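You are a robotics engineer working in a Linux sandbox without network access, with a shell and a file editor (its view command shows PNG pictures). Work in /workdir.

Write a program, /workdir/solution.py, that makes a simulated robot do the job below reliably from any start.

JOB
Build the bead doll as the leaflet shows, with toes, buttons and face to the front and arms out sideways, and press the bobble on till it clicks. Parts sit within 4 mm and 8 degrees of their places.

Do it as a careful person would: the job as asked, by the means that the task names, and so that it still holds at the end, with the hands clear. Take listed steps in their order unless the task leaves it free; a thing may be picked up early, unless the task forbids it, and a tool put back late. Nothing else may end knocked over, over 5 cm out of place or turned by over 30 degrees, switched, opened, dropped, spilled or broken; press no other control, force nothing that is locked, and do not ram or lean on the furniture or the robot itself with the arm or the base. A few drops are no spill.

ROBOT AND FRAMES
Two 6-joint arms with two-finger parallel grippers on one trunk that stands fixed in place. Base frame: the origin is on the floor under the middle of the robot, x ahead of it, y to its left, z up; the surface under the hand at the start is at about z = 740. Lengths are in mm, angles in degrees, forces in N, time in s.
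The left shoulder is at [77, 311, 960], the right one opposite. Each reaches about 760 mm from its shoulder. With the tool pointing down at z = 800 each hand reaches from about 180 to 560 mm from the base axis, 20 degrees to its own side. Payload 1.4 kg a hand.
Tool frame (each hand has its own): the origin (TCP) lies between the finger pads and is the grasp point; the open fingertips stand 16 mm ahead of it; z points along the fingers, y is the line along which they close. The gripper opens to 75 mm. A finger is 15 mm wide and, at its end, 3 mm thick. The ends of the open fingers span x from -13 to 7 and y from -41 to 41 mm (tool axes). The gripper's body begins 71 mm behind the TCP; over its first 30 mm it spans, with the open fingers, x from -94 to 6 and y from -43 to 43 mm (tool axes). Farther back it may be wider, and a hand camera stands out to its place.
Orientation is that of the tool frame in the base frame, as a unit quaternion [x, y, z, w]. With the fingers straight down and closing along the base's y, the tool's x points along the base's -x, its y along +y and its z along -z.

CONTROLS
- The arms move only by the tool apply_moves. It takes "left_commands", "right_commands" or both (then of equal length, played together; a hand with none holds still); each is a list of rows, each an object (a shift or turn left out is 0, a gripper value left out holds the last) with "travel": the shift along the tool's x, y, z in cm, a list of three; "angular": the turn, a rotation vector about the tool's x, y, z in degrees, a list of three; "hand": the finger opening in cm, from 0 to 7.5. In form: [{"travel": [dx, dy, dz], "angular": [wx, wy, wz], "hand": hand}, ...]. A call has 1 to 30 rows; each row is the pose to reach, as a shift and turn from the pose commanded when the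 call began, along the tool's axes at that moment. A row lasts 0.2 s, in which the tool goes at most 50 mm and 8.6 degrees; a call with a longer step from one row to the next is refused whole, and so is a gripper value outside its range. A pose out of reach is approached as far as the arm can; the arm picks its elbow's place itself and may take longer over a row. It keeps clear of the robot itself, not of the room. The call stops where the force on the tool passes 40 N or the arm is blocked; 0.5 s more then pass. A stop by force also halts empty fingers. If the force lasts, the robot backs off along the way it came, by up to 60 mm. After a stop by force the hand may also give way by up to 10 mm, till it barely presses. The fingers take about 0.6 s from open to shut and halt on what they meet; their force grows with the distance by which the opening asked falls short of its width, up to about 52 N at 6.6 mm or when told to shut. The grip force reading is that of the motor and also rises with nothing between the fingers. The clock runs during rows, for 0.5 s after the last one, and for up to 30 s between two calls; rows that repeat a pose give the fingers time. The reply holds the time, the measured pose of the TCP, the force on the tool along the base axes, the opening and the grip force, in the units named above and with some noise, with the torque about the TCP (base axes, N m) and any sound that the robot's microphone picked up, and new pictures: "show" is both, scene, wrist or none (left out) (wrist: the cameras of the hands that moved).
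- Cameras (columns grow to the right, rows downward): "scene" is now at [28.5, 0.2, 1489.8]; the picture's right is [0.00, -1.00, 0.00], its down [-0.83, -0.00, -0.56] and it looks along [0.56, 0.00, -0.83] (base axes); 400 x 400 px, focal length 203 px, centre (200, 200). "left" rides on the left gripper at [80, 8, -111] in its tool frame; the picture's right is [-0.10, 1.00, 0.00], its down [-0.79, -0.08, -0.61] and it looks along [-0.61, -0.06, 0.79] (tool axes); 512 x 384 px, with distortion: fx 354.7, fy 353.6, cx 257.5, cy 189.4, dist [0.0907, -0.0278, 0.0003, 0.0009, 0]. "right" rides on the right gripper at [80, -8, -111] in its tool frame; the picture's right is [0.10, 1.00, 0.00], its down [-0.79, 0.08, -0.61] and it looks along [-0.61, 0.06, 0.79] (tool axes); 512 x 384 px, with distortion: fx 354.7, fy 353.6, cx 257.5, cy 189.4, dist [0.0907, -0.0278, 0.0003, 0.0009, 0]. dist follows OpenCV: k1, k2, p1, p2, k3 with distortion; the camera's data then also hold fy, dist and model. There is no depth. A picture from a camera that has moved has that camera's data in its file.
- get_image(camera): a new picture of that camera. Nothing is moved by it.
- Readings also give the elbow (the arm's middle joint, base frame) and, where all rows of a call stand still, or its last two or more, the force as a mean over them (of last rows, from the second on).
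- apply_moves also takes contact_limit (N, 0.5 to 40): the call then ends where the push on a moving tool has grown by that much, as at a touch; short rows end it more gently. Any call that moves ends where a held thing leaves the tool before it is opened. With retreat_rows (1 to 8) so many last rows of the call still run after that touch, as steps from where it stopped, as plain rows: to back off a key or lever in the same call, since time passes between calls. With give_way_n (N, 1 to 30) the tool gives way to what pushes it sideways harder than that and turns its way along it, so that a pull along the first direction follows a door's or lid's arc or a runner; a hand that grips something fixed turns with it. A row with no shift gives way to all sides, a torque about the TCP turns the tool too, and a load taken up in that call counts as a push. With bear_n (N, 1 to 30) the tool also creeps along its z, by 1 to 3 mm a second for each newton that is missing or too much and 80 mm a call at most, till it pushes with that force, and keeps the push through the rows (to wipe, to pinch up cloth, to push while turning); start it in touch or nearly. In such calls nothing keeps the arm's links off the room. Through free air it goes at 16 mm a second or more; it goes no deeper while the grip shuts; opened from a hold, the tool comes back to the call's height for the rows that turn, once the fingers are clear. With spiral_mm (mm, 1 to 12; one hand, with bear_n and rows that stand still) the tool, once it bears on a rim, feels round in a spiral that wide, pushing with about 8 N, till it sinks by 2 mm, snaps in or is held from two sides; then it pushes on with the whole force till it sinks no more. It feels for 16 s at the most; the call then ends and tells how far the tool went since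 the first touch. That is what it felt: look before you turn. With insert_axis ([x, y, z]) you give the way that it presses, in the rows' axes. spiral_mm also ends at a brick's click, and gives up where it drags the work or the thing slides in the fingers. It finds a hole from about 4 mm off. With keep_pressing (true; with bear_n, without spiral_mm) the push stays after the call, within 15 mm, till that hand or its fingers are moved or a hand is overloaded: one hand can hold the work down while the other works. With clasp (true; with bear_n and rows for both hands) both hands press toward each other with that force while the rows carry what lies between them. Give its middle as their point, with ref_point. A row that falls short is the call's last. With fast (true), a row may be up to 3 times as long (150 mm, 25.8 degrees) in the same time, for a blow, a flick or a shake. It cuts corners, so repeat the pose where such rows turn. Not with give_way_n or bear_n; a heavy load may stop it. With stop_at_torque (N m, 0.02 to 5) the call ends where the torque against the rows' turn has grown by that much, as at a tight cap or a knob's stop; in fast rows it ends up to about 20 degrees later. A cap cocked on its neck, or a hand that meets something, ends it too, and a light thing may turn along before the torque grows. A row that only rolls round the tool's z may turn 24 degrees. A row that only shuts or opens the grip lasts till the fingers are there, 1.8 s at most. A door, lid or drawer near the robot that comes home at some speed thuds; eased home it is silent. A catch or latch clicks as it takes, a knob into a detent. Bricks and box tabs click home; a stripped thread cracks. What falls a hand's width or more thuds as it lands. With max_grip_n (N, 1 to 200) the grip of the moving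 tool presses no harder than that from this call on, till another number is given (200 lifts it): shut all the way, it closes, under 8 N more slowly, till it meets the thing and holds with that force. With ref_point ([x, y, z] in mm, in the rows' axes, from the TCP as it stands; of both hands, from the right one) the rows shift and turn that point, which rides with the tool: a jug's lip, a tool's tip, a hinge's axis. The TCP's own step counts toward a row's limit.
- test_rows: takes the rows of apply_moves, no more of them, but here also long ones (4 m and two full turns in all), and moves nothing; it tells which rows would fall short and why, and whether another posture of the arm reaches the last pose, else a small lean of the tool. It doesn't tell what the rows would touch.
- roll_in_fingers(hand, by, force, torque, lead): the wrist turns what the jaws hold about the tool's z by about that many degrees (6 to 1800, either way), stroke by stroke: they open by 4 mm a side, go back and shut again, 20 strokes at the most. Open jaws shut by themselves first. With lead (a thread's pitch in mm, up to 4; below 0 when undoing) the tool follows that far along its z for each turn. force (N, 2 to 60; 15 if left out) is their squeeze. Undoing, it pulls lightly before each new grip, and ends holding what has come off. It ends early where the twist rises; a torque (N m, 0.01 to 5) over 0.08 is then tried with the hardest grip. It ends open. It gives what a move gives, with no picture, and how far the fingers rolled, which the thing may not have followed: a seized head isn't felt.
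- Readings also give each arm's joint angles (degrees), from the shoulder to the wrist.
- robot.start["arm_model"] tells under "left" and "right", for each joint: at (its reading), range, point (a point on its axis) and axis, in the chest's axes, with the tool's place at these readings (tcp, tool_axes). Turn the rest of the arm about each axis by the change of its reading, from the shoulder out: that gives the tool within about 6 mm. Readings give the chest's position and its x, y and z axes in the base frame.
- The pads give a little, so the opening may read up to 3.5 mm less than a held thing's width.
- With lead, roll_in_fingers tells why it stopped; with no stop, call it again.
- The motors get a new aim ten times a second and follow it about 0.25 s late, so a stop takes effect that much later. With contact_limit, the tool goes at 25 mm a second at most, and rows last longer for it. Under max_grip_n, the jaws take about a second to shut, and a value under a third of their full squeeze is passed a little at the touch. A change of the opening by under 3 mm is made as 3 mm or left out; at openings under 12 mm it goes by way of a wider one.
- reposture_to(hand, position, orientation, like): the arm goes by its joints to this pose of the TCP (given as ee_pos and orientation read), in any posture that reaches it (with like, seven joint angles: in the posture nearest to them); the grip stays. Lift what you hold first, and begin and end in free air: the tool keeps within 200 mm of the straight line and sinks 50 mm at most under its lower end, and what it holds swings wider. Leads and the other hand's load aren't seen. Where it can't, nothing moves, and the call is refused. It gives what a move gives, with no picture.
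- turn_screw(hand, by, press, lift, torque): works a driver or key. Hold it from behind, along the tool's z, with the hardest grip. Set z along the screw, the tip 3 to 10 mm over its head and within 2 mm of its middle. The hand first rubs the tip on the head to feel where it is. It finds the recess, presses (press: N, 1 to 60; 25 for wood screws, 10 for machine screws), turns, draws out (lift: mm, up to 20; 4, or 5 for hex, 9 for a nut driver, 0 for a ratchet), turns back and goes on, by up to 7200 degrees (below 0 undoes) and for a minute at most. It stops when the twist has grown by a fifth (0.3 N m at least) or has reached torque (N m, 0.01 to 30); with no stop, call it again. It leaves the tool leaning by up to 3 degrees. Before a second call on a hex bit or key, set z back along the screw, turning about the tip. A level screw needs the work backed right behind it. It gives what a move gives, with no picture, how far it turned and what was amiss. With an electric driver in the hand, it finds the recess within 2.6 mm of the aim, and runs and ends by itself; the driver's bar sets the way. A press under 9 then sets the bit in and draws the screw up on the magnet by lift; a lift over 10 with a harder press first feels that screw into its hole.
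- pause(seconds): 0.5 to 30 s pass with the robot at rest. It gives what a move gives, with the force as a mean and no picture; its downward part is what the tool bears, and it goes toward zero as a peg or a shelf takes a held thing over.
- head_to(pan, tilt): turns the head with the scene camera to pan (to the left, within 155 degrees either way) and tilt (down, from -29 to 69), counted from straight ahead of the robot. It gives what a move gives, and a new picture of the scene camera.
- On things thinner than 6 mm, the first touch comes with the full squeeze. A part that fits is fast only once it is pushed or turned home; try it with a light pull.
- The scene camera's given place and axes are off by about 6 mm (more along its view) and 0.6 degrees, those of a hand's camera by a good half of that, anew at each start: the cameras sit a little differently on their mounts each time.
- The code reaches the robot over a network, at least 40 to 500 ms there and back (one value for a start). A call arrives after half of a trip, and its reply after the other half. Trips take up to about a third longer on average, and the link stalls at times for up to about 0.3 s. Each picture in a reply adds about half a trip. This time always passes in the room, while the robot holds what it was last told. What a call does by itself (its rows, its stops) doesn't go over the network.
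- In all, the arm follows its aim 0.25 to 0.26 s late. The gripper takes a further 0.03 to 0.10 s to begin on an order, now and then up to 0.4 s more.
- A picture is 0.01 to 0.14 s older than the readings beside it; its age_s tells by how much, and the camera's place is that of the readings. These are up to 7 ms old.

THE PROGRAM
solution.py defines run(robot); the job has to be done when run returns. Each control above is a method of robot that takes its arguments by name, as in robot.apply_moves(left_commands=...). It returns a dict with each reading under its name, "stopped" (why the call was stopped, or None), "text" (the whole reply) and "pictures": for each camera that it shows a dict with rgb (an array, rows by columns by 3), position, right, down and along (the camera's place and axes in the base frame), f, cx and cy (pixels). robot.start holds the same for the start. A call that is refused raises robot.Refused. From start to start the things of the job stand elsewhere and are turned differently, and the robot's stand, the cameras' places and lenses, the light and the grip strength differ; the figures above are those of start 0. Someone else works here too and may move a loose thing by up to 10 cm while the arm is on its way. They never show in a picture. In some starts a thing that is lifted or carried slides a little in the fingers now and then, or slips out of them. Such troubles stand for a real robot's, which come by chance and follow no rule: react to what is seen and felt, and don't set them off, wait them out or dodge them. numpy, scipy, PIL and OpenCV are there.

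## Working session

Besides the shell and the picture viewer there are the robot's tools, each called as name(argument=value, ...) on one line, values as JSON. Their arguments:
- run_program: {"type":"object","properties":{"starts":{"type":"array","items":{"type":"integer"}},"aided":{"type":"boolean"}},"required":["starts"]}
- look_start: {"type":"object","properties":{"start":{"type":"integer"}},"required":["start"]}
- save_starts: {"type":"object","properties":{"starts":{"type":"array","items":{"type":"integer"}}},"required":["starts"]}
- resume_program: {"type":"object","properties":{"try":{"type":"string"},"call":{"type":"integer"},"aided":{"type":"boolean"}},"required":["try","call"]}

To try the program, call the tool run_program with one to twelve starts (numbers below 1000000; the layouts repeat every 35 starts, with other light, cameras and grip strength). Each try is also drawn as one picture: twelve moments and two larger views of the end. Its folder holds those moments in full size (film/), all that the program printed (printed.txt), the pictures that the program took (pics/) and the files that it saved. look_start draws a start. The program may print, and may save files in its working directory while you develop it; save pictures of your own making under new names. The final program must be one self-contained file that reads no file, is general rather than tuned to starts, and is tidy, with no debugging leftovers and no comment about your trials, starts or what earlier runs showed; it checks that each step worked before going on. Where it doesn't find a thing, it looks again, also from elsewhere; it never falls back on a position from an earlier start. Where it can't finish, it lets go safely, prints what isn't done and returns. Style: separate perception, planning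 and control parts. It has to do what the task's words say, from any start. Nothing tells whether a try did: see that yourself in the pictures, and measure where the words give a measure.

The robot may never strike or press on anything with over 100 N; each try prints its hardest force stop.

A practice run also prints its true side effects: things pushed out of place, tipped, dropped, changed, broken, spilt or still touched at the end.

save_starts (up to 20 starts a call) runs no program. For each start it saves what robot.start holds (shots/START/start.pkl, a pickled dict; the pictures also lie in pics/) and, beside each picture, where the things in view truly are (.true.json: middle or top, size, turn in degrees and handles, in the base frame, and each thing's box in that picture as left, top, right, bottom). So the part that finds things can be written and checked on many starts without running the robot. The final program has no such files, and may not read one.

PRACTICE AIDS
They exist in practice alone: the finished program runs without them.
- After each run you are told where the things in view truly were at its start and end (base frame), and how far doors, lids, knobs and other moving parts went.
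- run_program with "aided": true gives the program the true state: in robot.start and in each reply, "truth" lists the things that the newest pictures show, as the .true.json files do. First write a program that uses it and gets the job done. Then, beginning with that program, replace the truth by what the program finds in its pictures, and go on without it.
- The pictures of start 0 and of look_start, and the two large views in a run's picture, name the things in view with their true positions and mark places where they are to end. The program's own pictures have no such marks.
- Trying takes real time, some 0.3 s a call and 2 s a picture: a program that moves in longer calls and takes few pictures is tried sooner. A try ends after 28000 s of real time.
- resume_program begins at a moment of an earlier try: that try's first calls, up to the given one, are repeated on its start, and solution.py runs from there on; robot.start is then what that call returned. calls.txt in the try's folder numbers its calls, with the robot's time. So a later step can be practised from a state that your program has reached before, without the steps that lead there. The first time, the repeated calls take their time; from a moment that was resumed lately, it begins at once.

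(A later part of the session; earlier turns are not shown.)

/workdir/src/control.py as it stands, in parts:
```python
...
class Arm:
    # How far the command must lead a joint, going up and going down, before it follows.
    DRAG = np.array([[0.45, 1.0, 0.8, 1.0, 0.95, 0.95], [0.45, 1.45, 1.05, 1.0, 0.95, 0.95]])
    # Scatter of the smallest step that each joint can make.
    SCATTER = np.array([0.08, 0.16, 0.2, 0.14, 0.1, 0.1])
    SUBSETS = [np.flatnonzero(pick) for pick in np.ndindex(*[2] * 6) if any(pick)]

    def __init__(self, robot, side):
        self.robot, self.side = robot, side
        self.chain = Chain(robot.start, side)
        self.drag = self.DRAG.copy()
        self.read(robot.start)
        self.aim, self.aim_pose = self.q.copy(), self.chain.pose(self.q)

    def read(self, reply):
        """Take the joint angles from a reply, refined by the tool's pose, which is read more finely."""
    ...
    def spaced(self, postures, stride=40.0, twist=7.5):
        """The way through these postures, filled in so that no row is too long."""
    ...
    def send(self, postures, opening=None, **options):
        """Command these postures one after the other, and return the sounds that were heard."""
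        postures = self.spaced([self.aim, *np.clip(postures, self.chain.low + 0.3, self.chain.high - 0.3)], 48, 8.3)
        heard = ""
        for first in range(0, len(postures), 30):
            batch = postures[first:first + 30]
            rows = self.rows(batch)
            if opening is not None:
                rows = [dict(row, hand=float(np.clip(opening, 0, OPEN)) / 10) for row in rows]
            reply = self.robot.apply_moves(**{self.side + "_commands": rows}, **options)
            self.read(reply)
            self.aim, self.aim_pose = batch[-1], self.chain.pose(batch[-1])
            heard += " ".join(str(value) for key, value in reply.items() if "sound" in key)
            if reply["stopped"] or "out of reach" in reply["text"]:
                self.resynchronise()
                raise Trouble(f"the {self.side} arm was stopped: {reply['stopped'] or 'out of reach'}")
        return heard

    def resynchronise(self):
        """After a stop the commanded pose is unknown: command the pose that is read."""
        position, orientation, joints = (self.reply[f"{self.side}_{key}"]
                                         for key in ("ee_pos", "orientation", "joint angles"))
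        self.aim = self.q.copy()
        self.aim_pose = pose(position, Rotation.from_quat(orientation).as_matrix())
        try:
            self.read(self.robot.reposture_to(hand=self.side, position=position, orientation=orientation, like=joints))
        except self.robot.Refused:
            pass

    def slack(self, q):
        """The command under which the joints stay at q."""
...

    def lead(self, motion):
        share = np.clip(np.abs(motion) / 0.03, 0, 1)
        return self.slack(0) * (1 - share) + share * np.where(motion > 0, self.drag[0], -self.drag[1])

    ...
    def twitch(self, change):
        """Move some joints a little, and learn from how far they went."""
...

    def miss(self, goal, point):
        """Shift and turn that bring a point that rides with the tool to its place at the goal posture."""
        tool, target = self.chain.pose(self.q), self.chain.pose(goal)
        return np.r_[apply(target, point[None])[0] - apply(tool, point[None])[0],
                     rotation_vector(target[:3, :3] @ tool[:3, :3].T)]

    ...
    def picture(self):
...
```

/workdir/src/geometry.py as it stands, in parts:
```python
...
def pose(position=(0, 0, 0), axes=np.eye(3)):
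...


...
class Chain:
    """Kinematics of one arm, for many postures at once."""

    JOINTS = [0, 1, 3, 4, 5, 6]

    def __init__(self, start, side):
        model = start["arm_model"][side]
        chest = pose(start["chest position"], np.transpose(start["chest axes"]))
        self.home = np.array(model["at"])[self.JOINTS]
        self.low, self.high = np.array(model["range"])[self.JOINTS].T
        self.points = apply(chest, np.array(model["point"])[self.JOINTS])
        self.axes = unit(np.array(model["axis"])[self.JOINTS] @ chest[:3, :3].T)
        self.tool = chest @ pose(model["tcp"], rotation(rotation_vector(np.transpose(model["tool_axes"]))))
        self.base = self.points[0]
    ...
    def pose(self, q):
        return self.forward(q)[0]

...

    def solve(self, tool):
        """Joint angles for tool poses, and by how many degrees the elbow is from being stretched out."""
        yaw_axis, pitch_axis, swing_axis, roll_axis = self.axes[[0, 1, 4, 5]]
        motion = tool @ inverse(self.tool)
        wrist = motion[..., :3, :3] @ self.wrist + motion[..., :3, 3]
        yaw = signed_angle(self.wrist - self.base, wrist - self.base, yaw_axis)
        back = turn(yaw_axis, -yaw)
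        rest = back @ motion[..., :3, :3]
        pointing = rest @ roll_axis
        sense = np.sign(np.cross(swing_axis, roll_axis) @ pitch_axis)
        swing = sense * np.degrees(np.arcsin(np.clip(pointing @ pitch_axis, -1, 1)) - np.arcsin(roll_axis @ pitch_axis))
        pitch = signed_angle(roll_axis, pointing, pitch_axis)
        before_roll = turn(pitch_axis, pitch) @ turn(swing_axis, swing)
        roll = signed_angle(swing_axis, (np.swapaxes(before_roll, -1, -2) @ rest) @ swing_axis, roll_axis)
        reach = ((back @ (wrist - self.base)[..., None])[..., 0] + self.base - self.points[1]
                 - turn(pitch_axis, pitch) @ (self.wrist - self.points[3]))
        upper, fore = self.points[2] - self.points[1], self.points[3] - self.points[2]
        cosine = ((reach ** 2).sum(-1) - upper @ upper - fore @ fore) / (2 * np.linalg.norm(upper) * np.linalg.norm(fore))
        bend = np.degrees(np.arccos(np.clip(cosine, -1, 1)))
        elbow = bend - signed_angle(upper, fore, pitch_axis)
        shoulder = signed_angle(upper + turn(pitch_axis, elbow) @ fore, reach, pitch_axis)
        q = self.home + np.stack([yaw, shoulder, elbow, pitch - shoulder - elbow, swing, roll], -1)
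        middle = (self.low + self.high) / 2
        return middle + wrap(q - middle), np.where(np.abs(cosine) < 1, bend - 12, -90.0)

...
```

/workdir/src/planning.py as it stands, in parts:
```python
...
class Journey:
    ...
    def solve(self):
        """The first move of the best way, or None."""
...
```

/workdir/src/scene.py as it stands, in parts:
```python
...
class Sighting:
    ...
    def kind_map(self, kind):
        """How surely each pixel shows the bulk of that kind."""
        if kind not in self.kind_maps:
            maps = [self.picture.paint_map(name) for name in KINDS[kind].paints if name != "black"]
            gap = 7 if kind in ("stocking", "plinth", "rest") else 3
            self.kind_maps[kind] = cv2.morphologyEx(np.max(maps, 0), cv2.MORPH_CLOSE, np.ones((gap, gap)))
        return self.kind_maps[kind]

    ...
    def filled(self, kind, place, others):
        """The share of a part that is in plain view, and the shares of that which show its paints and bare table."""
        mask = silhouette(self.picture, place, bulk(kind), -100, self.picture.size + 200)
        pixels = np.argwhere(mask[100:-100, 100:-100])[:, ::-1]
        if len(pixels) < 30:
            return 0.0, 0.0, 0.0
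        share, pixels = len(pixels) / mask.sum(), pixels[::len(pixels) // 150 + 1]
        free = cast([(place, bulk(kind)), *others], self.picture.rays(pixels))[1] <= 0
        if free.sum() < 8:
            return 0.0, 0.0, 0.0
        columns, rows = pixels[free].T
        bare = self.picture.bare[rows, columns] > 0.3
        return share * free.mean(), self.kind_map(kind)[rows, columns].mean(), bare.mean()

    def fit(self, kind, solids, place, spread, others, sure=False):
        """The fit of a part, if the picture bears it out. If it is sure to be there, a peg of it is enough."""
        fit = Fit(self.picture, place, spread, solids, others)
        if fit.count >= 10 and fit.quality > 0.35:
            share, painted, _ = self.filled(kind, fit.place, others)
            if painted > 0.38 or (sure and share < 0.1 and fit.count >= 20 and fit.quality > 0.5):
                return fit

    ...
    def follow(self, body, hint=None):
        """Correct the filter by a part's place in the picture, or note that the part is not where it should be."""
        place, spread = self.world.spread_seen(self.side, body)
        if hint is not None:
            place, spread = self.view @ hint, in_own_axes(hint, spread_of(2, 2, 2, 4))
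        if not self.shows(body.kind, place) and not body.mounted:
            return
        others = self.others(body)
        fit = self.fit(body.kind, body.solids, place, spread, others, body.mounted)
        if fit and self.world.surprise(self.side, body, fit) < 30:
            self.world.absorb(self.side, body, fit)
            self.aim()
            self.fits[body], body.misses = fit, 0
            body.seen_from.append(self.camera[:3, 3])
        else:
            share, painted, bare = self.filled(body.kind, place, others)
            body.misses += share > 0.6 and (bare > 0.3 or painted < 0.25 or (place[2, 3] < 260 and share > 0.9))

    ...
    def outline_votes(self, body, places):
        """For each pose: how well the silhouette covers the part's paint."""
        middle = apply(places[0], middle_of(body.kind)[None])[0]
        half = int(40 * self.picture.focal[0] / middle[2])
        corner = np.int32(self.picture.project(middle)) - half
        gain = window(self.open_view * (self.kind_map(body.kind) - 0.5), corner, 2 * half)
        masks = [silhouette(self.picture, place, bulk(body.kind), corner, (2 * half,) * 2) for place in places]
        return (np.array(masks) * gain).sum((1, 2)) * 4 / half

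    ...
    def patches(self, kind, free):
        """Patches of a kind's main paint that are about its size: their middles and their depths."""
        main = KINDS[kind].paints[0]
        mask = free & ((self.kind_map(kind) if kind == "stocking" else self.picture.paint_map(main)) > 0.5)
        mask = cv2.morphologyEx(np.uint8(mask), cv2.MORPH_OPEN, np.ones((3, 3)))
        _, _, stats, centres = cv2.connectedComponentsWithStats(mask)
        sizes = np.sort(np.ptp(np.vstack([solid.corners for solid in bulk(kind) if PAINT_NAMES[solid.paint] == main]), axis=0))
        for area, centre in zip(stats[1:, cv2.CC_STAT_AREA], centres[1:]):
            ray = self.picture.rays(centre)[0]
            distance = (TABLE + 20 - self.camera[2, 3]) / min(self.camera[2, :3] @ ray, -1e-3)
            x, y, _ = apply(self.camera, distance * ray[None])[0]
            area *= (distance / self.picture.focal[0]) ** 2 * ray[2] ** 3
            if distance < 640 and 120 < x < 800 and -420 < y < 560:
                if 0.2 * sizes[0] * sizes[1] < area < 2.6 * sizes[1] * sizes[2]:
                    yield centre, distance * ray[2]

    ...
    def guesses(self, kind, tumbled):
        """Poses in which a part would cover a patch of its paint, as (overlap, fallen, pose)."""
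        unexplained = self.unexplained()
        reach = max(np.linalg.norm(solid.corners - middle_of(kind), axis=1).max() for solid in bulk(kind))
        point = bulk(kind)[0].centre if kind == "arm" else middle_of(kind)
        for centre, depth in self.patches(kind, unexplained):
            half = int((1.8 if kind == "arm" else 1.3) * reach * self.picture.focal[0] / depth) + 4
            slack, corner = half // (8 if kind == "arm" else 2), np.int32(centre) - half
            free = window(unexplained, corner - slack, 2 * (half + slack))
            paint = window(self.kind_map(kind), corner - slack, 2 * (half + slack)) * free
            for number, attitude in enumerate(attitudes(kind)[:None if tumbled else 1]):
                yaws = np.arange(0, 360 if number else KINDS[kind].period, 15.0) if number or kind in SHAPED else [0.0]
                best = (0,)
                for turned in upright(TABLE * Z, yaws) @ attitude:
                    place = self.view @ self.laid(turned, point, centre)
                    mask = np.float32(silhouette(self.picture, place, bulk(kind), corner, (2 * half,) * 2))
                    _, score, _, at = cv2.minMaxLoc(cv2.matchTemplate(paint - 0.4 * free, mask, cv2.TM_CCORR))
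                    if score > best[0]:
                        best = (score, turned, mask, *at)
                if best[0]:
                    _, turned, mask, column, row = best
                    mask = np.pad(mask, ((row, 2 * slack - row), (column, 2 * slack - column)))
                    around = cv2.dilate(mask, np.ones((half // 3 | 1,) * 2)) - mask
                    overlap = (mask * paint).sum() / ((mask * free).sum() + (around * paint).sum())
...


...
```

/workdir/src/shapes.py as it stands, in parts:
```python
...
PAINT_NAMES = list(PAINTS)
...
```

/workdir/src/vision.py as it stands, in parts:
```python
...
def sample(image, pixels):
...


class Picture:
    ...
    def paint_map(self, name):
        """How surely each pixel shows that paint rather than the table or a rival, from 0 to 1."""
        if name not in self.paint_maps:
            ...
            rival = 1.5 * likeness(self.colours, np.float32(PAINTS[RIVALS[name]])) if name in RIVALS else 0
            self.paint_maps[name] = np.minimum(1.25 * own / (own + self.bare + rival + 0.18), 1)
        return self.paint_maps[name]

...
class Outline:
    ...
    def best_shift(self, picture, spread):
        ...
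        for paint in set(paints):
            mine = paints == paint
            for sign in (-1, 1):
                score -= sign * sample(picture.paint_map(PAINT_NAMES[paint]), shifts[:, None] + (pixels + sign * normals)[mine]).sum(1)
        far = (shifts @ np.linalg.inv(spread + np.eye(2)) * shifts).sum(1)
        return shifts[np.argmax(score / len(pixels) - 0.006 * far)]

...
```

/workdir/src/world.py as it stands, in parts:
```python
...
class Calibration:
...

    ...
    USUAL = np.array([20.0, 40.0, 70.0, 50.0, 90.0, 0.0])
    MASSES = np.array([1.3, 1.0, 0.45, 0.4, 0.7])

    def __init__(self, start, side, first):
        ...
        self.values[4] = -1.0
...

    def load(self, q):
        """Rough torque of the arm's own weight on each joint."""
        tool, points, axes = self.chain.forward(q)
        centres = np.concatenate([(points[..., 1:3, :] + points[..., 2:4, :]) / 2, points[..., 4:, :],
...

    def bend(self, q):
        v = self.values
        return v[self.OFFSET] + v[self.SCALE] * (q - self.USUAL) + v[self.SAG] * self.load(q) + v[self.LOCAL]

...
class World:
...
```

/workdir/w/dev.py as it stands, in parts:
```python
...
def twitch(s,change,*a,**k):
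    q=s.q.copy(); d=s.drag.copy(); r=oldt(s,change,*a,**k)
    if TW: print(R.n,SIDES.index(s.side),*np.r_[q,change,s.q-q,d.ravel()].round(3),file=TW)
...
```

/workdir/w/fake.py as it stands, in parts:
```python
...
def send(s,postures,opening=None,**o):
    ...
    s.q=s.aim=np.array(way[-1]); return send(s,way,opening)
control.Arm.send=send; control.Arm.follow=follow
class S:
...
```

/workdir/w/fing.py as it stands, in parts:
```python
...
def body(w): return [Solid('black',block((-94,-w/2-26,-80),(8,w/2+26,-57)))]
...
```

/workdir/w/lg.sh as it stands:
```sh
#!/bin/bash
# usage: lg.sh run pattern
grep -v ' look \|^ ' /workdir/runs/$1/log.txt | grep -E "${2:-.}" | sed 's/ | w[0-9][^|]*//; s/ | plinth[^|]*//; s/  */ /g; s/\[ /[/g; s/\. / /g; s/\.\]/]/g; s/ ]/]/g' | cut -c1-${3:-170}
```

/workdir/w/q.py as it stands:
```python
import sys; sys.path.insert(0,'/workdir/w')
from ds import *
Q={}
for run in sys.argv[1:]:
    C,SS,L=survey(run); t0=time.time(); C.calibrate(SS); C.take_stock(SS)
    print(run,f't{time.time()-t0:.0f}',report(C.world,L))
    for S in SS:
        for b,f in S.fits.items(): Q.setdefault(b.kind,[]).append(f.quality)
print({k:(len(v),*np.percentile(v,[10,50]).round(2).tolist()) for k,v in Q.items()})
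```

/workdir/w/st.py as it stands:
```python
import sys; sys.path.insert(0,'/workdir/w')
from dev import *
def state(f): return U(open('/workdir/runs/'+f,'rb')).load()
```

View /workdir/w/a.png

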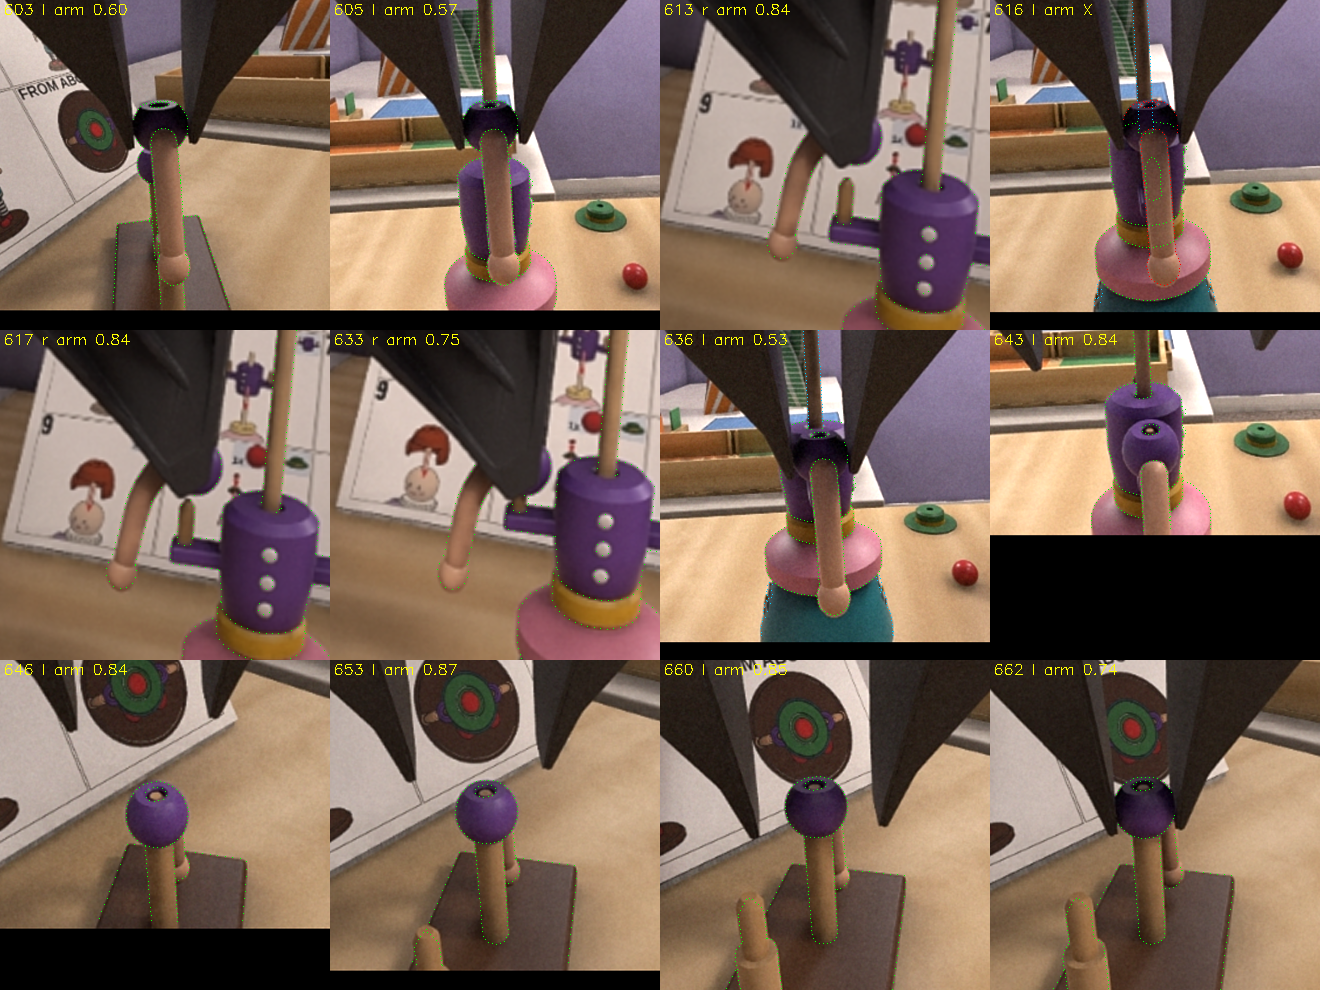

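```bash
cd /workdir; export OMP_NUM_THREADS=1; cat > w/drag.py <<'E'
import sys; sys.path.insert(0,'/workdir/w')
from st import *
import glob
np.set_printoptions(precision=2)
W=World(pickle.load(open('/workdir/shots/2/start.pkl','rb')))
for runs in sys.argv[1:]:
  d=np.vstack([np.loadtxt(f,ndmin=2) for r in runs.split(',') for f in glob.glob(f'/workdir/runs/{r}*/twitch.txt')])
  for side in (0,1):
    e=d[d[:,1]==side]
    if len(e)<20: continue
    q,c,m,dr=e[:,2:8],e[:,8:14],e[:,14:20],e[:,20:32].reshape(-1,2,6); L=W.arms[SIDES[side]].load(q)
    print(runs,SIDES[side])
    for j in range(6):
        o=[]
        for k,sg in enumerate((1,-1)):
            I=(c[:,j]*sg>0.1)&(m[:,j]*sg>0.08)
            if I.sum()<6: continue
            y=dr[I,k,j]+(c[I,j]-m[I,j])*sg; A=np.c_[np.ones(I.sum()),np.abs(L[I,j])-np.abs(L[I,j]).mean(),np.minimum(np.abs(c[I,j]),2)-1]
            w=np.linalg.solve(A.T@A+np.diag([0,.05,.05]),A.T@y); o.append(f"{'+-'[k]} n{I.sum()} stuck{((c[:,j]*sg>0.1)&~I).sum()} load {np.abs(L[I,j]).mean():.1f}±{L[I,j].std():.1f} w{w} sd {y.std():.2f}>{(y-A@w).std():.2f}")
        print('  ',j,' | '.join(o))
E
python w/drag.py 015,017,018; tail -5 runs/018_start2/twitch.txt | cut -d' ' -f3-8,21-40
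```

```text
015,017,018 left
   0 + n31 stuck3 load 0.0±0.0 w[0.8  0.   0.06] sd 0.10>0.09
   1 + n114 stuck8 load 7.8±2.4 w[1.25 0.1  0.12] sd 0.30>0.14 | - n70 stuck7 load 7.8±2.4 w[1.48 0.11 0.01] sd 0.33>0.17
   2 + n51 stuck0 load 5.9±0.5 w[0.94 0.11 0.05] sd 0.22>0.21 | - n13 stuck0 load 5.5±0.5 w[ 1.67  0.05 -0.28] sd 0.20>0.18
   3 + n75 stuck4 load 0.9±0.4 w[0.84 0.33 0.05] sd 0.31>0.28 | - n128 stuck12 load 0.9±0.4 w[1.08 0.55 0.12] sd 0.37>0.28
   4 + n49 stuck8 load 0.2±0.2 w[1.11 0.46 0.2 ] sd 0.19>0.16 | - n68 stuck2 load 0.2±0.2 w[0.84 0.67 0.29] sd 0.18>0.13
   5 + n82 stuck10 load 0.0±0.0 w[0.91 0.   0.08] sd 0.14>0.13 | - n60 stuck4 load 0.0±0.0 w[ 0.44 -0.01 -0.11] sd 0.14>0.14
17.713 49.319 75.162 25.646 99.898 15.317 0.63 1.369 1.12 0.988 0.944 0.798 0.364 1.366 1.465 1.177 0.703 0.665
17.639 49.347 75.074 25.697 99.58 15.307 0.63 1.369 1.12 0.988 0.944 0.798 0.364 1.366 1.465 1.177 0.665 0.665
17.624 48.619 75.026 26.412 99.586 15.302 0.63 1.369 1.12 1.042 0.944 0.798 0.364 1.441 1.465 1.177 0.665 0.665
17.695 48.51 75.13 26.419 99.597 15.31 0.63 1.369 1.12 1.109 0.944 0.798 0.364 1.516 1.465 1.177 0.665 0.665
17.589 48.509 75.098 26.395 99.504 14.8 0.63 1.369 1.12 1.109 0.944 0.798 0.364 1.591 1.465 1.177 0.665 0.665
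```

```bash
cd /workdir; python - <<'E'
s=open('/workdir/src/world.py').read()
a=s.index("    def load(self, q):"); b=s.index("    def bend(")
load=s[a:b]; s=s[:a]+s[b:]
s=s.replace("    MASSES = np.array([1.3, 1.0, 0.45, 0.4, 0.7])\n","").replace("self.load(","self.chain.load(")
open('/workdir/src/world.py','w').write(s)
g=open('/workdir/src/geometry.py').read()
g=g.replace("    JOINTS = [0, 1, 3, 4, 5, 6]\n","    JOINTS = [0, 1, 3, 4, 5, 6]\n    MASSES = np.array([1.3, 1.0, 0.45, 0.4, 0.7])\n").replace("    def solve(self, tool):",load.replace("self.chain.forward","self.forward")+"    def solve(self, tool):")
open('/workdir/src/geometry.py','w').write(g)
s=open('/workdir/src/control.py').read()
s=s.replace('''    # How far the command must lead a joint, going up and going down, before it follows.
    DRAG = np.array([[0.45, 1.0, 0.8, 1.0, 0.95, 0.95], [0.45, 1.45, 1.05, 1.0, 0.95, 0.95]])
''','''    # How far the command must lead a joint before it follows, going up and going down, and more for each N m of load.
    DRAG = np.array([[0.52, 0.43, 0.35, 0.5, 0.85, 0.8], [0.52, 0.66, 0.7, 0.6, 0.85, 0.8]])
    LOAD_DRAG = np.array([0.0, 0.105, 0.1, 0.5, 0.55, 0.0])
''').replace("self.drag = self.DRAG.copy()","self.drag, self.boost = self.DRAG.copy(), np.zeros((2, 6))")
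s=s.replace("        self.aim, self.aim_pose = self.q.copy(), self.chain.pose(self.q)\n","        self.resynchronise()\n")
s=s.replace('''"""After a stop the commanded pose is unknown: command the pose that is read."""''','''"""At the start and after a stop the commanded pose is unknown: command the pose that is read."""''')
a=s.index("    def lead("); b=s.index("    def miss(")
s=s[:a]+'''    def lead(self, q, motion):
        """The commands under which the joints pass q with that motion."""
        drag = self.drag + self.boost + self.LOAD_DRAG * np.abs(self.chain.load(q))[:, None]
        share = np.clip(np.abs(motion) / 0.03, 0, 1)
        return self.slack(q) * (1 - share) + share * (q + np.where(motion > 0, drag[:, 0], -drag[:, 1]))

    def follow(self, way, stride=40.0, opening=None, **options):
        """Go through the postures, leading each joint by its friction, and relax at the end."""
        way = np.array([self.q, *self.spaced([self.q, *way], stride, min(7.5, stride / 2))])
        way = np.insert(way, -1, (way[-2] + 2 * way[-1]) / 3, axis=0)
        rows, self.boost = self.lead(way[1:], np.diff(way, axis=0)), np.zeros((2, 6))
        return self.send([*rows, self.slack(way[-1])], opening, **options)

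    def twitch(self, change):
        """Move some joints a little, and learn from how far they went. One that sticks is led farther next time."""
        before, boost = self.q, self.boost
        heard = self.follow([before + change], stride=3.0)
        for joint in np.flatnonzero(np.abs(change) > 0.05):
            way, wanted = (int(change[joint] < 0), joint), abs(change[joint])
            short = wanted - (self.q - before)[joint] * np.sign(change[joint])
            if short > wanted - 0.12:
                self.boost[way] = min(boost[way] + min(wanted, 0.35), 1.0)
            else:
                self.drag[way] += 0.25 * np.clip(short + boost[way], -0.4, 0.4)
        self.drag = np.clip(self.drag, self.DRAG - 0.5, self.DRAG + 0.7)
        return heard

'''+s[b:]
open('/workdir/src/control.py','w').write(s)
s=open('/workdir/src/scene.py').read()
s=s.replace('''            share, painted, _ = self.filled(kind, fit.place, others)
            if painted > 0.38 or (sure and share < 0.1 and fit.count >= 20 and fit.quality > 0.5):
''','''            if (sure and fit.count >= 20 and fit.quality > 0.5) or self.filled(kind, fit.place, others)[1] > 0.38:
''').replace("others, body.mounted)","others, body.mounted or bool(body.holder))")
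open('/workdir/src/scene.py','w').write(s)
s=open('/workdir/w/dev.py').read()
s=s.replace("d=s.drag.copy();","d=s.drag+s.boost+s.LOAD_DRAG*np.abs(s.chain.load(q));")
open('/workdir/w/dev.py','w').write(s)
s=open('/workdir/w/drag.py').read().replace("SIDES[side]].load","SIDES[side]].chain.load"); open('/workdir/w/drag.py','w').write(s)
s=open('/workdir/w/fake.py').read().replace("control.Arm.send=send;","def resync(s): s.aim=s.q.copy()\ncontrol.Arm.resynchronise=resync; control.Arm.send=send;"); open('/workdir/w/fake.py','w').write(s)
E
cat > solution.py <<'E'
import sys; sys.path.insert(0,'/workdir/w')
import dev
def run(robot): dev.run(robot,dict(stop='bobble'))
E
export OMP_NUM_THREADS=1;  python w/fake.py 10 11 12
```

```text
10 t31 looks 188 shoe:Lh10p30>h-110p30*,Lh-0p40>h-54p39,Lh-119p-20>h-154p-20
11 t46 looks 208 bodice:Rh-30p30>h70p30*,Rh-10p50>h42p49 head:Lh-74p21>h30p20*,Rh21p40>h42p39
12 t40 looks 212 bodice:Rh79p31>h-30p30*,Lh-31p50>h-68p50
```

```bash
cd /workdir; python - <<'E'
s=open('/workdir/src/vision.py').read()
s=s.replace("rather than the table or a rival, from 0 to 1.","rather than the table or a rival, from 0 to 255.").replace("self.paint_maps[name] = np.minimum(1.25 * own / (own + self.bare + rival + 0.18), 1)","self.paint_maps[name] = np.uint8(np.minimum(319 * own / (own + self.bare + rival + 0.18), 255))")
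s=s.replace('''            mine = paints == paint
            for sign in (-1, 1):
                score -= sign * sample(picture.paint_map(PAINT_NAMES[paint]), shifts[:, None] + (pixels + sign * normals)[mine]).sum(1)
''','''            mine, paint_map = paints == paint, picture.paint_map(PAINT_NAMES[paint])
            for sign in (-1, 1):
                score -= sign / 255 * sample(paint_map, shifts[:, None] + (pixels + sign * normals)[mine]).sum(1)
''')
open('/workdir/src/vision.py','w').write(s)
s=open('/workdir/src/scene.py').read()
s=s.replace("self.kind_map(kind)[rows, columns].mean(), bare","self.kind_map(kind)[rows, columns].mean() / 255, bare").replace("(self.kind_map(body.kind) - 0.5)","(self.kind_map(body.kind) / 255 - 0.5)").replace("self.picture.paint_map(main)) > 0.5)","self.picture.paint_map(main)) > 127)").replace("2 * (half + slack)) * free\n","2 * (half + slack)) * free / 255\n").replace('''shows the bulk of that kind."""''','''shows the bulk of that kind, from 0 to 255."""''')
open('/workdir/src/scene.py','w').write(s)
E
export OMP_NUM_THREADS=1; /usr/bin/time -f %MkB python w/q.py 012_start1 013_start42 012_start9 2>&1 | cut -c1-400; free -m
```

```text
bash: line 124: /usr/bin/time: No such file or directory
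               total        used        free      shared  buff/cache   available
Mem:            3984         349        3593          13         261        3634
Swap:              0           0           0
```

```bash
cd /workdir; export OMP_NUM_THREADS=1; echo "import resource; print(resource.getrusage(0).ru_maxrss//1024,'MB')" >> w/q.py; python w/q.py 012_start1 | cut -c1-300;  python w/q.py 013_start42 012_start9 2>&1 | cut -c1-300
```

```text
012_start1 t17 ['skirt:e2.3 y-4 t0 n9', 'arm:lying tilt 88/90 n6']
{'wig': (8, 0.75, 0.91), 'ruff': (9, 0.64, 0.94), 'head': (9, 0.41, 0.65), 'skirt': (9, 0.52, 0.67), 'plinth': (12, 0.61, 0.82), 'sash': (6, 0.89, 0.9), 'shoe': (12, 0.82, 0.93), 'stocking': (9, 0.53, 0.7), 'hat': (6, 0.8, 0.86), 'bodice': (5, 0.73, 0.77), 'flounce': (6, 0.6, 0.71), 'bobble': (5, 0.
257 MB
013_start42 t19 ['arm:lying tilt 77/81 n8', 'arm:e2.6 y-0 t1 n5']
012_start9 t18 ['sash:e2.5 y0 t0 n9', 'bodice:e2.1 y0 t0 n5 unfaced', 'arm:lying tilt 94/95 n7', 'arm:e2.5 y0 t1 n8', 'head:e0.8 y-72 t0 n5 unfaced', 'wig:e2.2 y0 t0 n8', 'hat:e2.4 y0 t0 n5', 'bobble:e2.1 y0 t0 n4']
{'plinth': (21, 0.72, 0.85), 'sash': (17, 0.84, 0.91), 'ruff': (14, 0.75, 0.84), 'stocking': (22, 0.59, 0.79), 'head': (13, 0.52, 0.64), 'rest': (20, 0.44, 0.68), 'skirt': (18, 0.62, 0.75), 'hat': (15, 0.83, 0.87), 'wig': (16, 0.75, 0.9), 'bodice': (12, 0.68, 0.76), 'flounce': (15, 0.7, 0.83), 'shoe
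299 MB
```

run_program(starts=[10,12,2], aided=true)

```text
start 10: the program ran to its end; ended at 176 s after 90 calls; force stops 0; side effects: none; picture: runs/019_start10/film.png
truly, at the start (base frame, mm): doll plinth middle [463.0, 26.0, 783.0], turned -54.0 degrees; doll shoe middle [370.0, -127.0, 747.0], turned 120.0 degrees; striped doll stocking middle [444.0, -239.0, 758.0], turned 98.0 degrees; doll shoe middle [266.0, -81.0, 747.0], turned -19.0 degrees; striped doll stocking middle [399.0, -187.0, 758.0], turned 91.0 degrees; doll skirt middle [394.0, 266.0, 827.0], turned -2.0 degrees; doll flounce middle [325.0, 103.0, 747.0], turned -117.0 degrees; doll sash middle [209.0, -3.0, 744.0], turned -29.0 degrees; doll bodice middle [471.0, -173.0, 758.0], turned -144.0 degrees; doll arm middle [578.0, 50.0, 780.0], turned -72.0 degrees; doll arm middle [557.0, 114.0, 780.0], turned 108.0 degrees; doll ruff middle [244.0, 101.0, 744.0], turned 54.0 degrees; doll head middle [307.0, 3.0, 756.0], turned -37.0 degrees; doll wig middle [237.0, 174.0, 757.0], turned 88.0 degrees; doll hat middle [602.0, -77.0, 748.0], turned -71.0 degrees; hat bobble middle [558.0, -198.0, 749.0], turned -45.0 degrees
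truly, at the end (base frame, mm): doll plinth middle [463.0, 26.0, 783.0], turned -54.0 degrees; doll shoe middle [464.0, 8.0, 763.0], turned -52.0 degrees; striped doll stocking middle [444.0, -239.0, 758.0], turned 98.0 degrees; doll skirt middle [394.0, 266.0, 827.0], turned -2.0 degrees; doll flounce middle [325.0, 103.0, 747.0], turned -117.0 degrees; doll bodice middle [471.0, -173.0, 758.0], turned -144.0 degrees; doll head middle [307.0, 3.0, 756.0], turned -37.0 degrees; doll hat middle [602.0, -77.0, 748.0], turned -71.0 degrees; arm rest middle [567.0, 82.0, 773.0], turned -72.0 degrees
truly, parts that move: pink kit box right lid wing turns from 90 (shut) to 0 (open) degrees: 0 at the start, 0 to 0 on the way, 0 at the end; pink kit box lid flap turns from 90 (shut) to 0 (open) degrees: 0 at the start, 0 to 0 on the way, 0 at the end; pink kit box right back ear turns from 90 (shut) to 0 (open) degrees: 0 at the start, 0 to 0 on the way, 0 at the end
ay[-1])], opening, **options)
           ~~~~~~~~~^^^^^^^^^^^^^^^^^^^^^^^^^^^^^^^^^^^^^^^^^^^^^^^^^^
  File "/workdir/src/control.py", line 71, in send
    raise Trouble(f"the {self.side} arm was stopped: {reply['stopped'] or 'out of reach'}")
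control.Trouble: the left arm was stopped: out of reach

start 12: the program ran to its end; ended at 726 s after 364 calls; force stops 0; side effects: bd skirt is still touched; picture: runs/019_start12/film.png
truly, at the start (base frame, mm): doll plinth middle [411.0, 115.0, 783.0], turned -68.0 degrees; doll shoe middle [375.0, -39.0, 747.0], turned -82.0 degrees; striped doll stocking middle [299.0, -71.0, 758.0], turned 106.0 degrees; doll shoe middle [388.0, -178.0, 747.0], turned -94.0 degrees; striped doll stocking middle [360.0, -109.0, 758.0], turned 126.0 degrees; doll skirt middle [265.0, 157.0, 827.0], turned 135.0 degrees; doll flounce middle [526.0, 61.0, 747.0], turned -64.0 degrees; doll sash middle [272.0, 68.0, 744.0], turned -12.0 degrees; doll bodice middle [419.0, -112.0, 758.0], turned 79.0 degrees; doll arm middle [579.0, 163.0, 780.0], turned -24.0 degrees; doll arm middle [518.0, 190.0, 780.0], turned 156.0 degrees; doll ruff middle [230.0, 254.0, 744.0], turned 53.0 degrees; doll head middle [445.0, -23.0, 756.0], turned 4.0 degrees; doll wig middle [294.0, 340.0, 757.0], turned -101.0 degrees; doll hat middle [545.0, -21.0, 748.0], turned -64.0 degrees; hat bobble middle [472.0, -107.0, 749.0], turned -8.0 degrees
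truly, at the end (base frame, mm): doll plinth middle [411.0, 115.0, 783.0], turned -68.0 degrees; doll shoe middle [408.0, 97.0, 763.0], turned -65.0 degrees; striped doll stocking middle [416.0, 102.0, 789.0], turned 134.0 degrees; doll shoe middle [396.0, 125.0, 763.0], turned -66.0 degrees; striped doll stocking middle [406.0, 129.0, 789.0], turned 111.0 degrees; doll skirt middle [414.0, 119.0, 913.0], turned 116.0 degrees; doll flounce middle [526.0, 61.0, 747.0], turned -64.0 degrees; doll sash middle [272.0, 68.0, 744.0], turned -12.0 degrees; doll bodice middle [419.0, -112.0, 758.0], turned 79.0 degrees; doll arm middle [579.0, 163.0, 780.0], turned -24.0 degrees; doll arm middle [518.0, 190.0, 780.0], turned 156.0 degrees; doll ruff middle [230.0, 254.0, 744.0], turned 53.0 degrees; doll head middle [445.0, -23.0, 756.0], turned 4.0 degrees; doll wig middle [294.0, 340.0, 757.0], turned -101.0 degrees; doll hat middle [545.0, -21.0, 748.0], turned -64.0 degrees; hat bobble middle [472.0, -107.0, 749.0], turned -8.0 degrees
truly, parts that move: pink kit box lid flap turns from 90 (shut) to 0 (open) degrees: 0 at the start, 0 to 0 on the way, 0 at the end; pink kit box right lid wing turns from 90 (shut) to 0 (open) degrees: 0 at the start, 0 to 0 on the way, 0 at the end
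 line 97, in deliver
    hands.glide(side, tool_at(max(tip - 9, 1)), hole(), stride=6.0)
    ~~~~~~~~~~~^^^^^^^^^^^^^^^^^^^^^^^^^^^^^^^^^^^^^^^^^^^^^^^^^^^^
  File "/workdir/src/hands.py", line 108, in glide
    raise Trouble(f"the {side} hand is held up")
control.Trouble: the right hand is held up

start 2: the program ran to its end; ended at 1066 s after 577 calls; force stops 0; side effects: bd arm0 is still touched; picture: runs/019_start2/film.png
truly, at the start (base frame, mm): doll plinth middle [393.0, 132.0, 783.0], turned -52.0 degrees; doll shoe middle [260.0, 210.0, 747.0], turned 96.0 degrees; striped doll stocking middle [404.0, 18.0, 758.0], turned -176.0 degrees; doll shoe middle [315.0, 8.0, 747.0], turned -67.0 degrees; striped doll stocking middle [285.0, -63.0, 758.0], turned 108.0 degrees; doll skirt middle [349.0, 289.0, 827.0], turned 76.0 degrees; doll flounce middle [516.0, 67.0, 747.0], turned -88.0 degrees; doll sash middle [411.0, 394.0, 744.0], turned 23.0 degrees; doll bodice middle [323.0, -121.0, 758.0], turned -153.0 degrees; doll arm middle [591.0, 154.0, 780.0], turned -20.0 degrees; doll arm middle [528.0, 177.0, 780.0], turned 160.0 degrees; doll ruff middle [336.0, 382.0, 744.0], turned -133.0 degrees; doll head middle [238.0, 98.0, 756.0], turned 25.0 degrees; doll wig middle [185.0, 253.0, 757.0], turned 79.0 degrees; doll hat middle [451.0, -134.0, 748.0], turned -143.0 degrees; hat bobble middle [388.0, -47.0, 749.0], turned 148.0 degrees
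truly, at the end (base frame, mm): doll plinth middle [393.0, 132.0, 783.0], turned -52.0 degrees; striped doll stocking middle [403.0, 120.0, 789.0], turned 144.0 degrees; doll shoe middle [376.0, 138.0, 763.0], turned -53.0 degrees; striped doll stocking middle [384.0, 144.0, 789.0], turned 116.0 degrees; doll skirt middle [393.0, 132.0, 894.0], turned 129.0 degrees; doll flounce middle [393.0, 132.0, 854.0], turned -99.0 degrees; doll sash middle [393.0, 132.0, 866.0], turned -100.0 degrees; doll bodice middle [393.0, 132.0, 889.0], turned -51.0 degrees; doll arm middle [536.0, 168.0, 795.0], turned -97.0 degrees; doll arm middle [372.0, 159.0, 879.0], turned 129.0 degrees; doll ruff middle [336.0, 382.0, 744.0], turned -133.0 degrees; doll head middle [238.0, 98.0, 756.0], turned 25.0 degrees; doll wig middle [185.0, 253.0, 757.0], turned 79.0 degrees; doll hat middle [451.0, -134.0, 748.0], turned -143.0 degrees; hat bobble middle [388.0, -47.0, 749.0], turned 148.0 degrees; arm rest middle [558.0, 165.0, 773.0], turned -21.0 degrees
truly, parts that move: pink kit box lid flap turns from 90 (shut) to 0 (open) degrees: 0 at the start, 0 to 0 on the way, 0 at the end; pink kit box right lid wing turns from 90 (shut) to 0 (open) degrees: 0 at the start, 0 to 0 on the way, 0 at the end; pink kit box lid turns from 90 (shut) to 0 (open) degrees: 0 at the start, 0 to 0 on the way, 0 at the end; pink kit box left lid wing turns from 90 (shut) to 0 (open) degrees: 0 at the start, 0 to 0 on the way, 0 at the end
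, line 97, in deliver
    hands.glide(side, tool_at(max(tip - 9, 1)), hole(), stride=6.0)
    ~~~~~~~~~~~^^^^^^^^^^^^^^^^^^^^^^^^^^^^^^^^^^^^^^^^^^^^^^^^^^^^
  File "/workdir/src/hands.py", line 108, in glide
    raise Trouble(f"the {side} hand is held up")
control.Trouble: the left hand is held up
```

```bash
cd /workdir; export OMP_NUM_THREADS=1; tail -3 runs/019_start10/moves.txt | cut -c1-200; head -2 runs/019_start10/moves.txt | cut -c1-300; w/lg.sh 019_start10 | tail -4; w/lg.sh 019_start12 skirt; w/lg.sh 019_start2 | tail -9;  tail -9 runs/019_start2/moves.txt | cut -c1-100; python w/drag.py 019_start2 019_start12; python - <<'E'
import cv2,numpy as np,glob
fs=sorted(glob.glob('/workdir/runs/019_start12/z/*.png'))[-4:]+sorted(glob.glob('/workdir/runs/019_start2/z/*.png'))[-4:]
ims=[cv2.imread(f) for f in fs]; cv2.imwrite('/workdir/w/a.png',np.vstack([np.hstack(ims[i:i+4]) for i in range(0,8,4)]))
E
```

```text
88 apply_moves left 1 {'show': 'wrist'} [466.0, -1.3, 814.7] [-0.4, -0.8, -0.6] 38.6 0.1 None {'left_mean force': [0.55, -0.6, -0.34], 'right_mean force': [0.07, -0.05, -0.25], "left joints allow a tu
89 apply_moves left 9 {} [258.0, -94.1, 794.3] [-0.5, 3.8, 0.0] 38.6 0.0 None {'left hand out of reach, approached as far as the arm can': "row 8 (row 8: the arm would meet the robot's body; short by 
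90 reposture_to left 0 {'hand': 'left', 'position': [258.0, -94.1, 794.3], 'orientation': [0.857, 0.498, 0.12, -0.052], 'like': [72.0, 63.7, 0.0, 54.0, 71.3, 102.2, -46.7]} [258.0, -94.3, 795.7] [0.8,
1 reposture_to left 0 {'hand': 'left', 'position': [305.9, 128.9, 979.9], 'orientation': [0.004, 1.0, -0.006, -0.001], 'like': [30.2, 13.9, 0.0, 89.1, 76.8, 89.3, 29.8]} [305.9, 128.9, 979.9] [0.0, -0.1, -0.8] 75.0 0.1 None {}
2 reposture_to right 0 {'hand': 'right', 'position': [299.6, -142.7, 1010.6], 'orientation': [-0.004, 1.0, 0.005, -0.002], 'like': [28.7, 11.8, 0.0, 84.6, 83.5, 89.3, 28.2]} [299.6, -142.7, 1010.6] [-0.5, 0.0, 0.0] 75.0 0.0 None {}
[88] plan shoe est [273.3 -77.6 740.1] y-19.2 t0.1 | true [269.1 -72 740] y-19 t0 | left h-119p-20>h-153p-20 cost 4.0 drop 0.0 to [458.2 32 756.2]
[90] Traceback (most recent call last):
control.Trouble: the left arm was stopped: out of reach
[90] END cpu 26 wall 143 pics 23
[317] ===== skirt cpu 51 wall 461 pics 62 mem 266
[317] plan skirt est [268 152.2 740.2] y134.1 t0.0 | true [265 157 740] y135 t0 | right h64p40>h42p40 cost 1.2 drop 0.0 to [413.5 108.7 806.9]
[331] before closing skirt est [268 152.1 740.2] y134.1 t0.0 | true [265 157 740] y135 t0
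[333] closed skirt est [266.8 152.6 740.3] y133.1 t0.5 | true [265 157 740] y135 t1
[340] lifted skirt est [265.7 149.9 774.4] y132.5 t0.7 | true [264 155 773] y136 t1
[340] plan skirt est [265.7 149.9 774.4] y132.5 t0.7 | true [264 155 773] y136 t1| right h65p40>h44p41 cost 0.6 drop 0.0 to [413.5 108.8 806.9]
[342] hover skirt est [411.6 107.2 845.8] y112.2 t0.2 | true [411 115 844] y115 t0
[348] watched skirt est [414.5 112 830.8] y112.1 t0.6 | true [413 118 830] y115 t1
[359] aligned skirt est [413.7 108.9 828.6] y111.5 t1.0 | true [413 116 827] y115 t1
[549] closed arm est [582.9 157.2 791.7] y-16.6 t0.8 | true [582.7 156.9 791.4] y-13 t1
[553] lifted arm est [582.8 156 826.6] y-16.1 t0.2 | true [582.7 154.9 826.4] y-13 t1
[553] plan arm est [582.8 156 826.6] y-16.1 t0.2 | true [582.7 154.9 826.4] y-13 t1| left h19p30>h-65p31 cost 10.6 drop 0.0 to [534.4 174.6 791.5]
[555] hover arm est [530 176.6 826.1] y-99.6 t1.1 | true [530 175.4 825.4] y-97 t3
[561] watched arm est [534.8 172.3 811.3] y-100.0 t1.2 | true [534 173.4 811.4] y-97 t2
[573] aligned arm est [535.1 174.7 807.6] y-100.4 t1.2 | true [534 175.4 808.4] y-97 t2
[577] Traceback (most recent call last):
control.Trouble: the left hand is held up
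[577] END cpu 91 wall 878 pics 131
569 apply_moves left 3 {} [534.3, 176.2, 827.6] [1.1, 0.5, -0.9] 18.6 29.5 None {"left joints allow 
570 apply_moves left 3 {} [534.5, 176.8, 827.2] [0.4, 0.0, -0.4] 18.6 29.1 None {"left joints allow 
571 apply_moves left 3 {} [534.0, 176.4, 827.2] [1.1, -0.4, -1.5] 18.6 28.9 None {"left joints allow
572 apply_moves left 3 {} [534.0, 176.3, 827.1] [-0.2, 1.3, -0.6] 18.6 29.0 None {"left joints allow
573 apply_moves left 3 {} [534.4, 176.5, 827.2] [0.4, -0.1, 0.0] 18.6 29.0 None {"left joints allow 
574 apply_moves left 4 {} [536.4, 176.3, 825.6] [-0.5, -0.5, 0.4] 18.6 29.1 None {"left joints allow
575 apply_moves left 4 {} [536.3, 176.4, 825.5] [-1.0, -0.1, 1.1] 18.6 29.0 None {"left joints allow
576 apply_moves left 4 {} [536.4, 176.0, 825.4] [-0.5, 0.7, 1.4] 18.6 29.8 None {"left joints allow 
577 apply_moves left 4 {} [536.4, 175.7, 825.4] [0.7, -0.1, 1.4] 18.4 29.8 None {"left joints allow 
019_start2 left
   0 + n12 stuck0 load 0.0±0.0 w[0.61 0.   0.07] sd 0.09>0.07 | - n14 stuck1 load 0.0±0.0 w[ 0.39  0.   -0.14] sd 0.07>0.07
   1 + n121 stuck8 load 7.9±2.1 w[1.27 0.09 0.05] sd 0.26>0.16 | - n70 stuck4 load 8.2±2.2 w[1.45 0.12 0.1 ] sd 0.31>0.15
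   2 + n56 stuck0 load 5.7±0.7 w[ 0.64 -0.08  0.26] sd 0.20>0.18 | - n15 stuck0 load 5.5±0.5 w[1.13 0.31 0.58] sd 0.28>0.23
   3 + n77 stuck4 load 0.8±0.4 w[0.95 0.42 0.11] sd 0.30>0.24 | - n153 stuck0 load 0.8±0.5 w[0.89 0.34 0.15] sd 0.30>0.24
   4 + n55 stuck10 load 0.2±0.2 w[0.94 0.44 0.2 ] sd 0.16>0.14 | - n49 stuck7 load 0.2±0.2 w[1.02 0.68 0.32] sd 0.20>0.16
   5 + n81 stuck14 load 0.0±0.0 w[ 0.7  -0.01  0.09] sd 0.14>0.13 | - n81 stuck10 load 0.0±0.0 w[ 0.75 -0.    0.1 ] sd 0.13>0.13
019_start12 left
   0 - n10 stuck0 load 0.0±0.0 w[ 0.47  0.   -0.14] sd 0.08>0.08
   1 + n59 stuck1 load 8.9±1.6 w[1.27 0.07 0.08] sd 0.23>0.20 | - n28 stuck1 load 9.7±1.6 w[ 1.71  0.14 -0.01] sd 0.26>0.11
   2 + n12 stuck0 load 5.2±0.2 w[0.93 0.51 0.23] sd 0.27>0.23
   3 + n43 stuck16 load 1.0±0.1 w[ 0.91 -0.18 -0.01] sd 0.19>0.19 | - n65 stuck1 load 1.0±0.1 w[1.03 0.07 0.18] sd 0.26>0.24
   4 + n32 stuck16 load 0.2±0.1 w[ 1.02 -0.34  0.2 ] sd 0.13>0.12 | - n32 stuck9 load 0.2±0.1 w[1.13 0.56 0.1 ] sd 0.15>0.14
   5 + n30 stuck6 load 0.0±0.0 w[ 0.58 -0.   -0.07] sd 0.10>0.10 | - n45 stuck12 load 0.0±0.0 w[0.73 0.   0.02] sd 0.13>0.12
019_start12 right
   0 
   1 + n11 stuck2 load 10.3±1.0 w[1.37 0.16 0.05] sd 0.27>0.24
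   2 - n6 stuck0 load 5.6±0.1 w[1.24 0.87 0.  ] sd 0.26>0.20
   3 + n10 stuck2 load 1.3±0.0 w[ 0.87 -0.02  0.22] sd 0.39>0.37 | - n10 stuck3 load 1.2±0.0 w[1.76 0.17 0.31] sd 0.26>0.25
   4 
   5 + n6 stuck1 load 0.0±0.0 w[ 0.69 -0.   -0.17] sd 0.07>0.06
```

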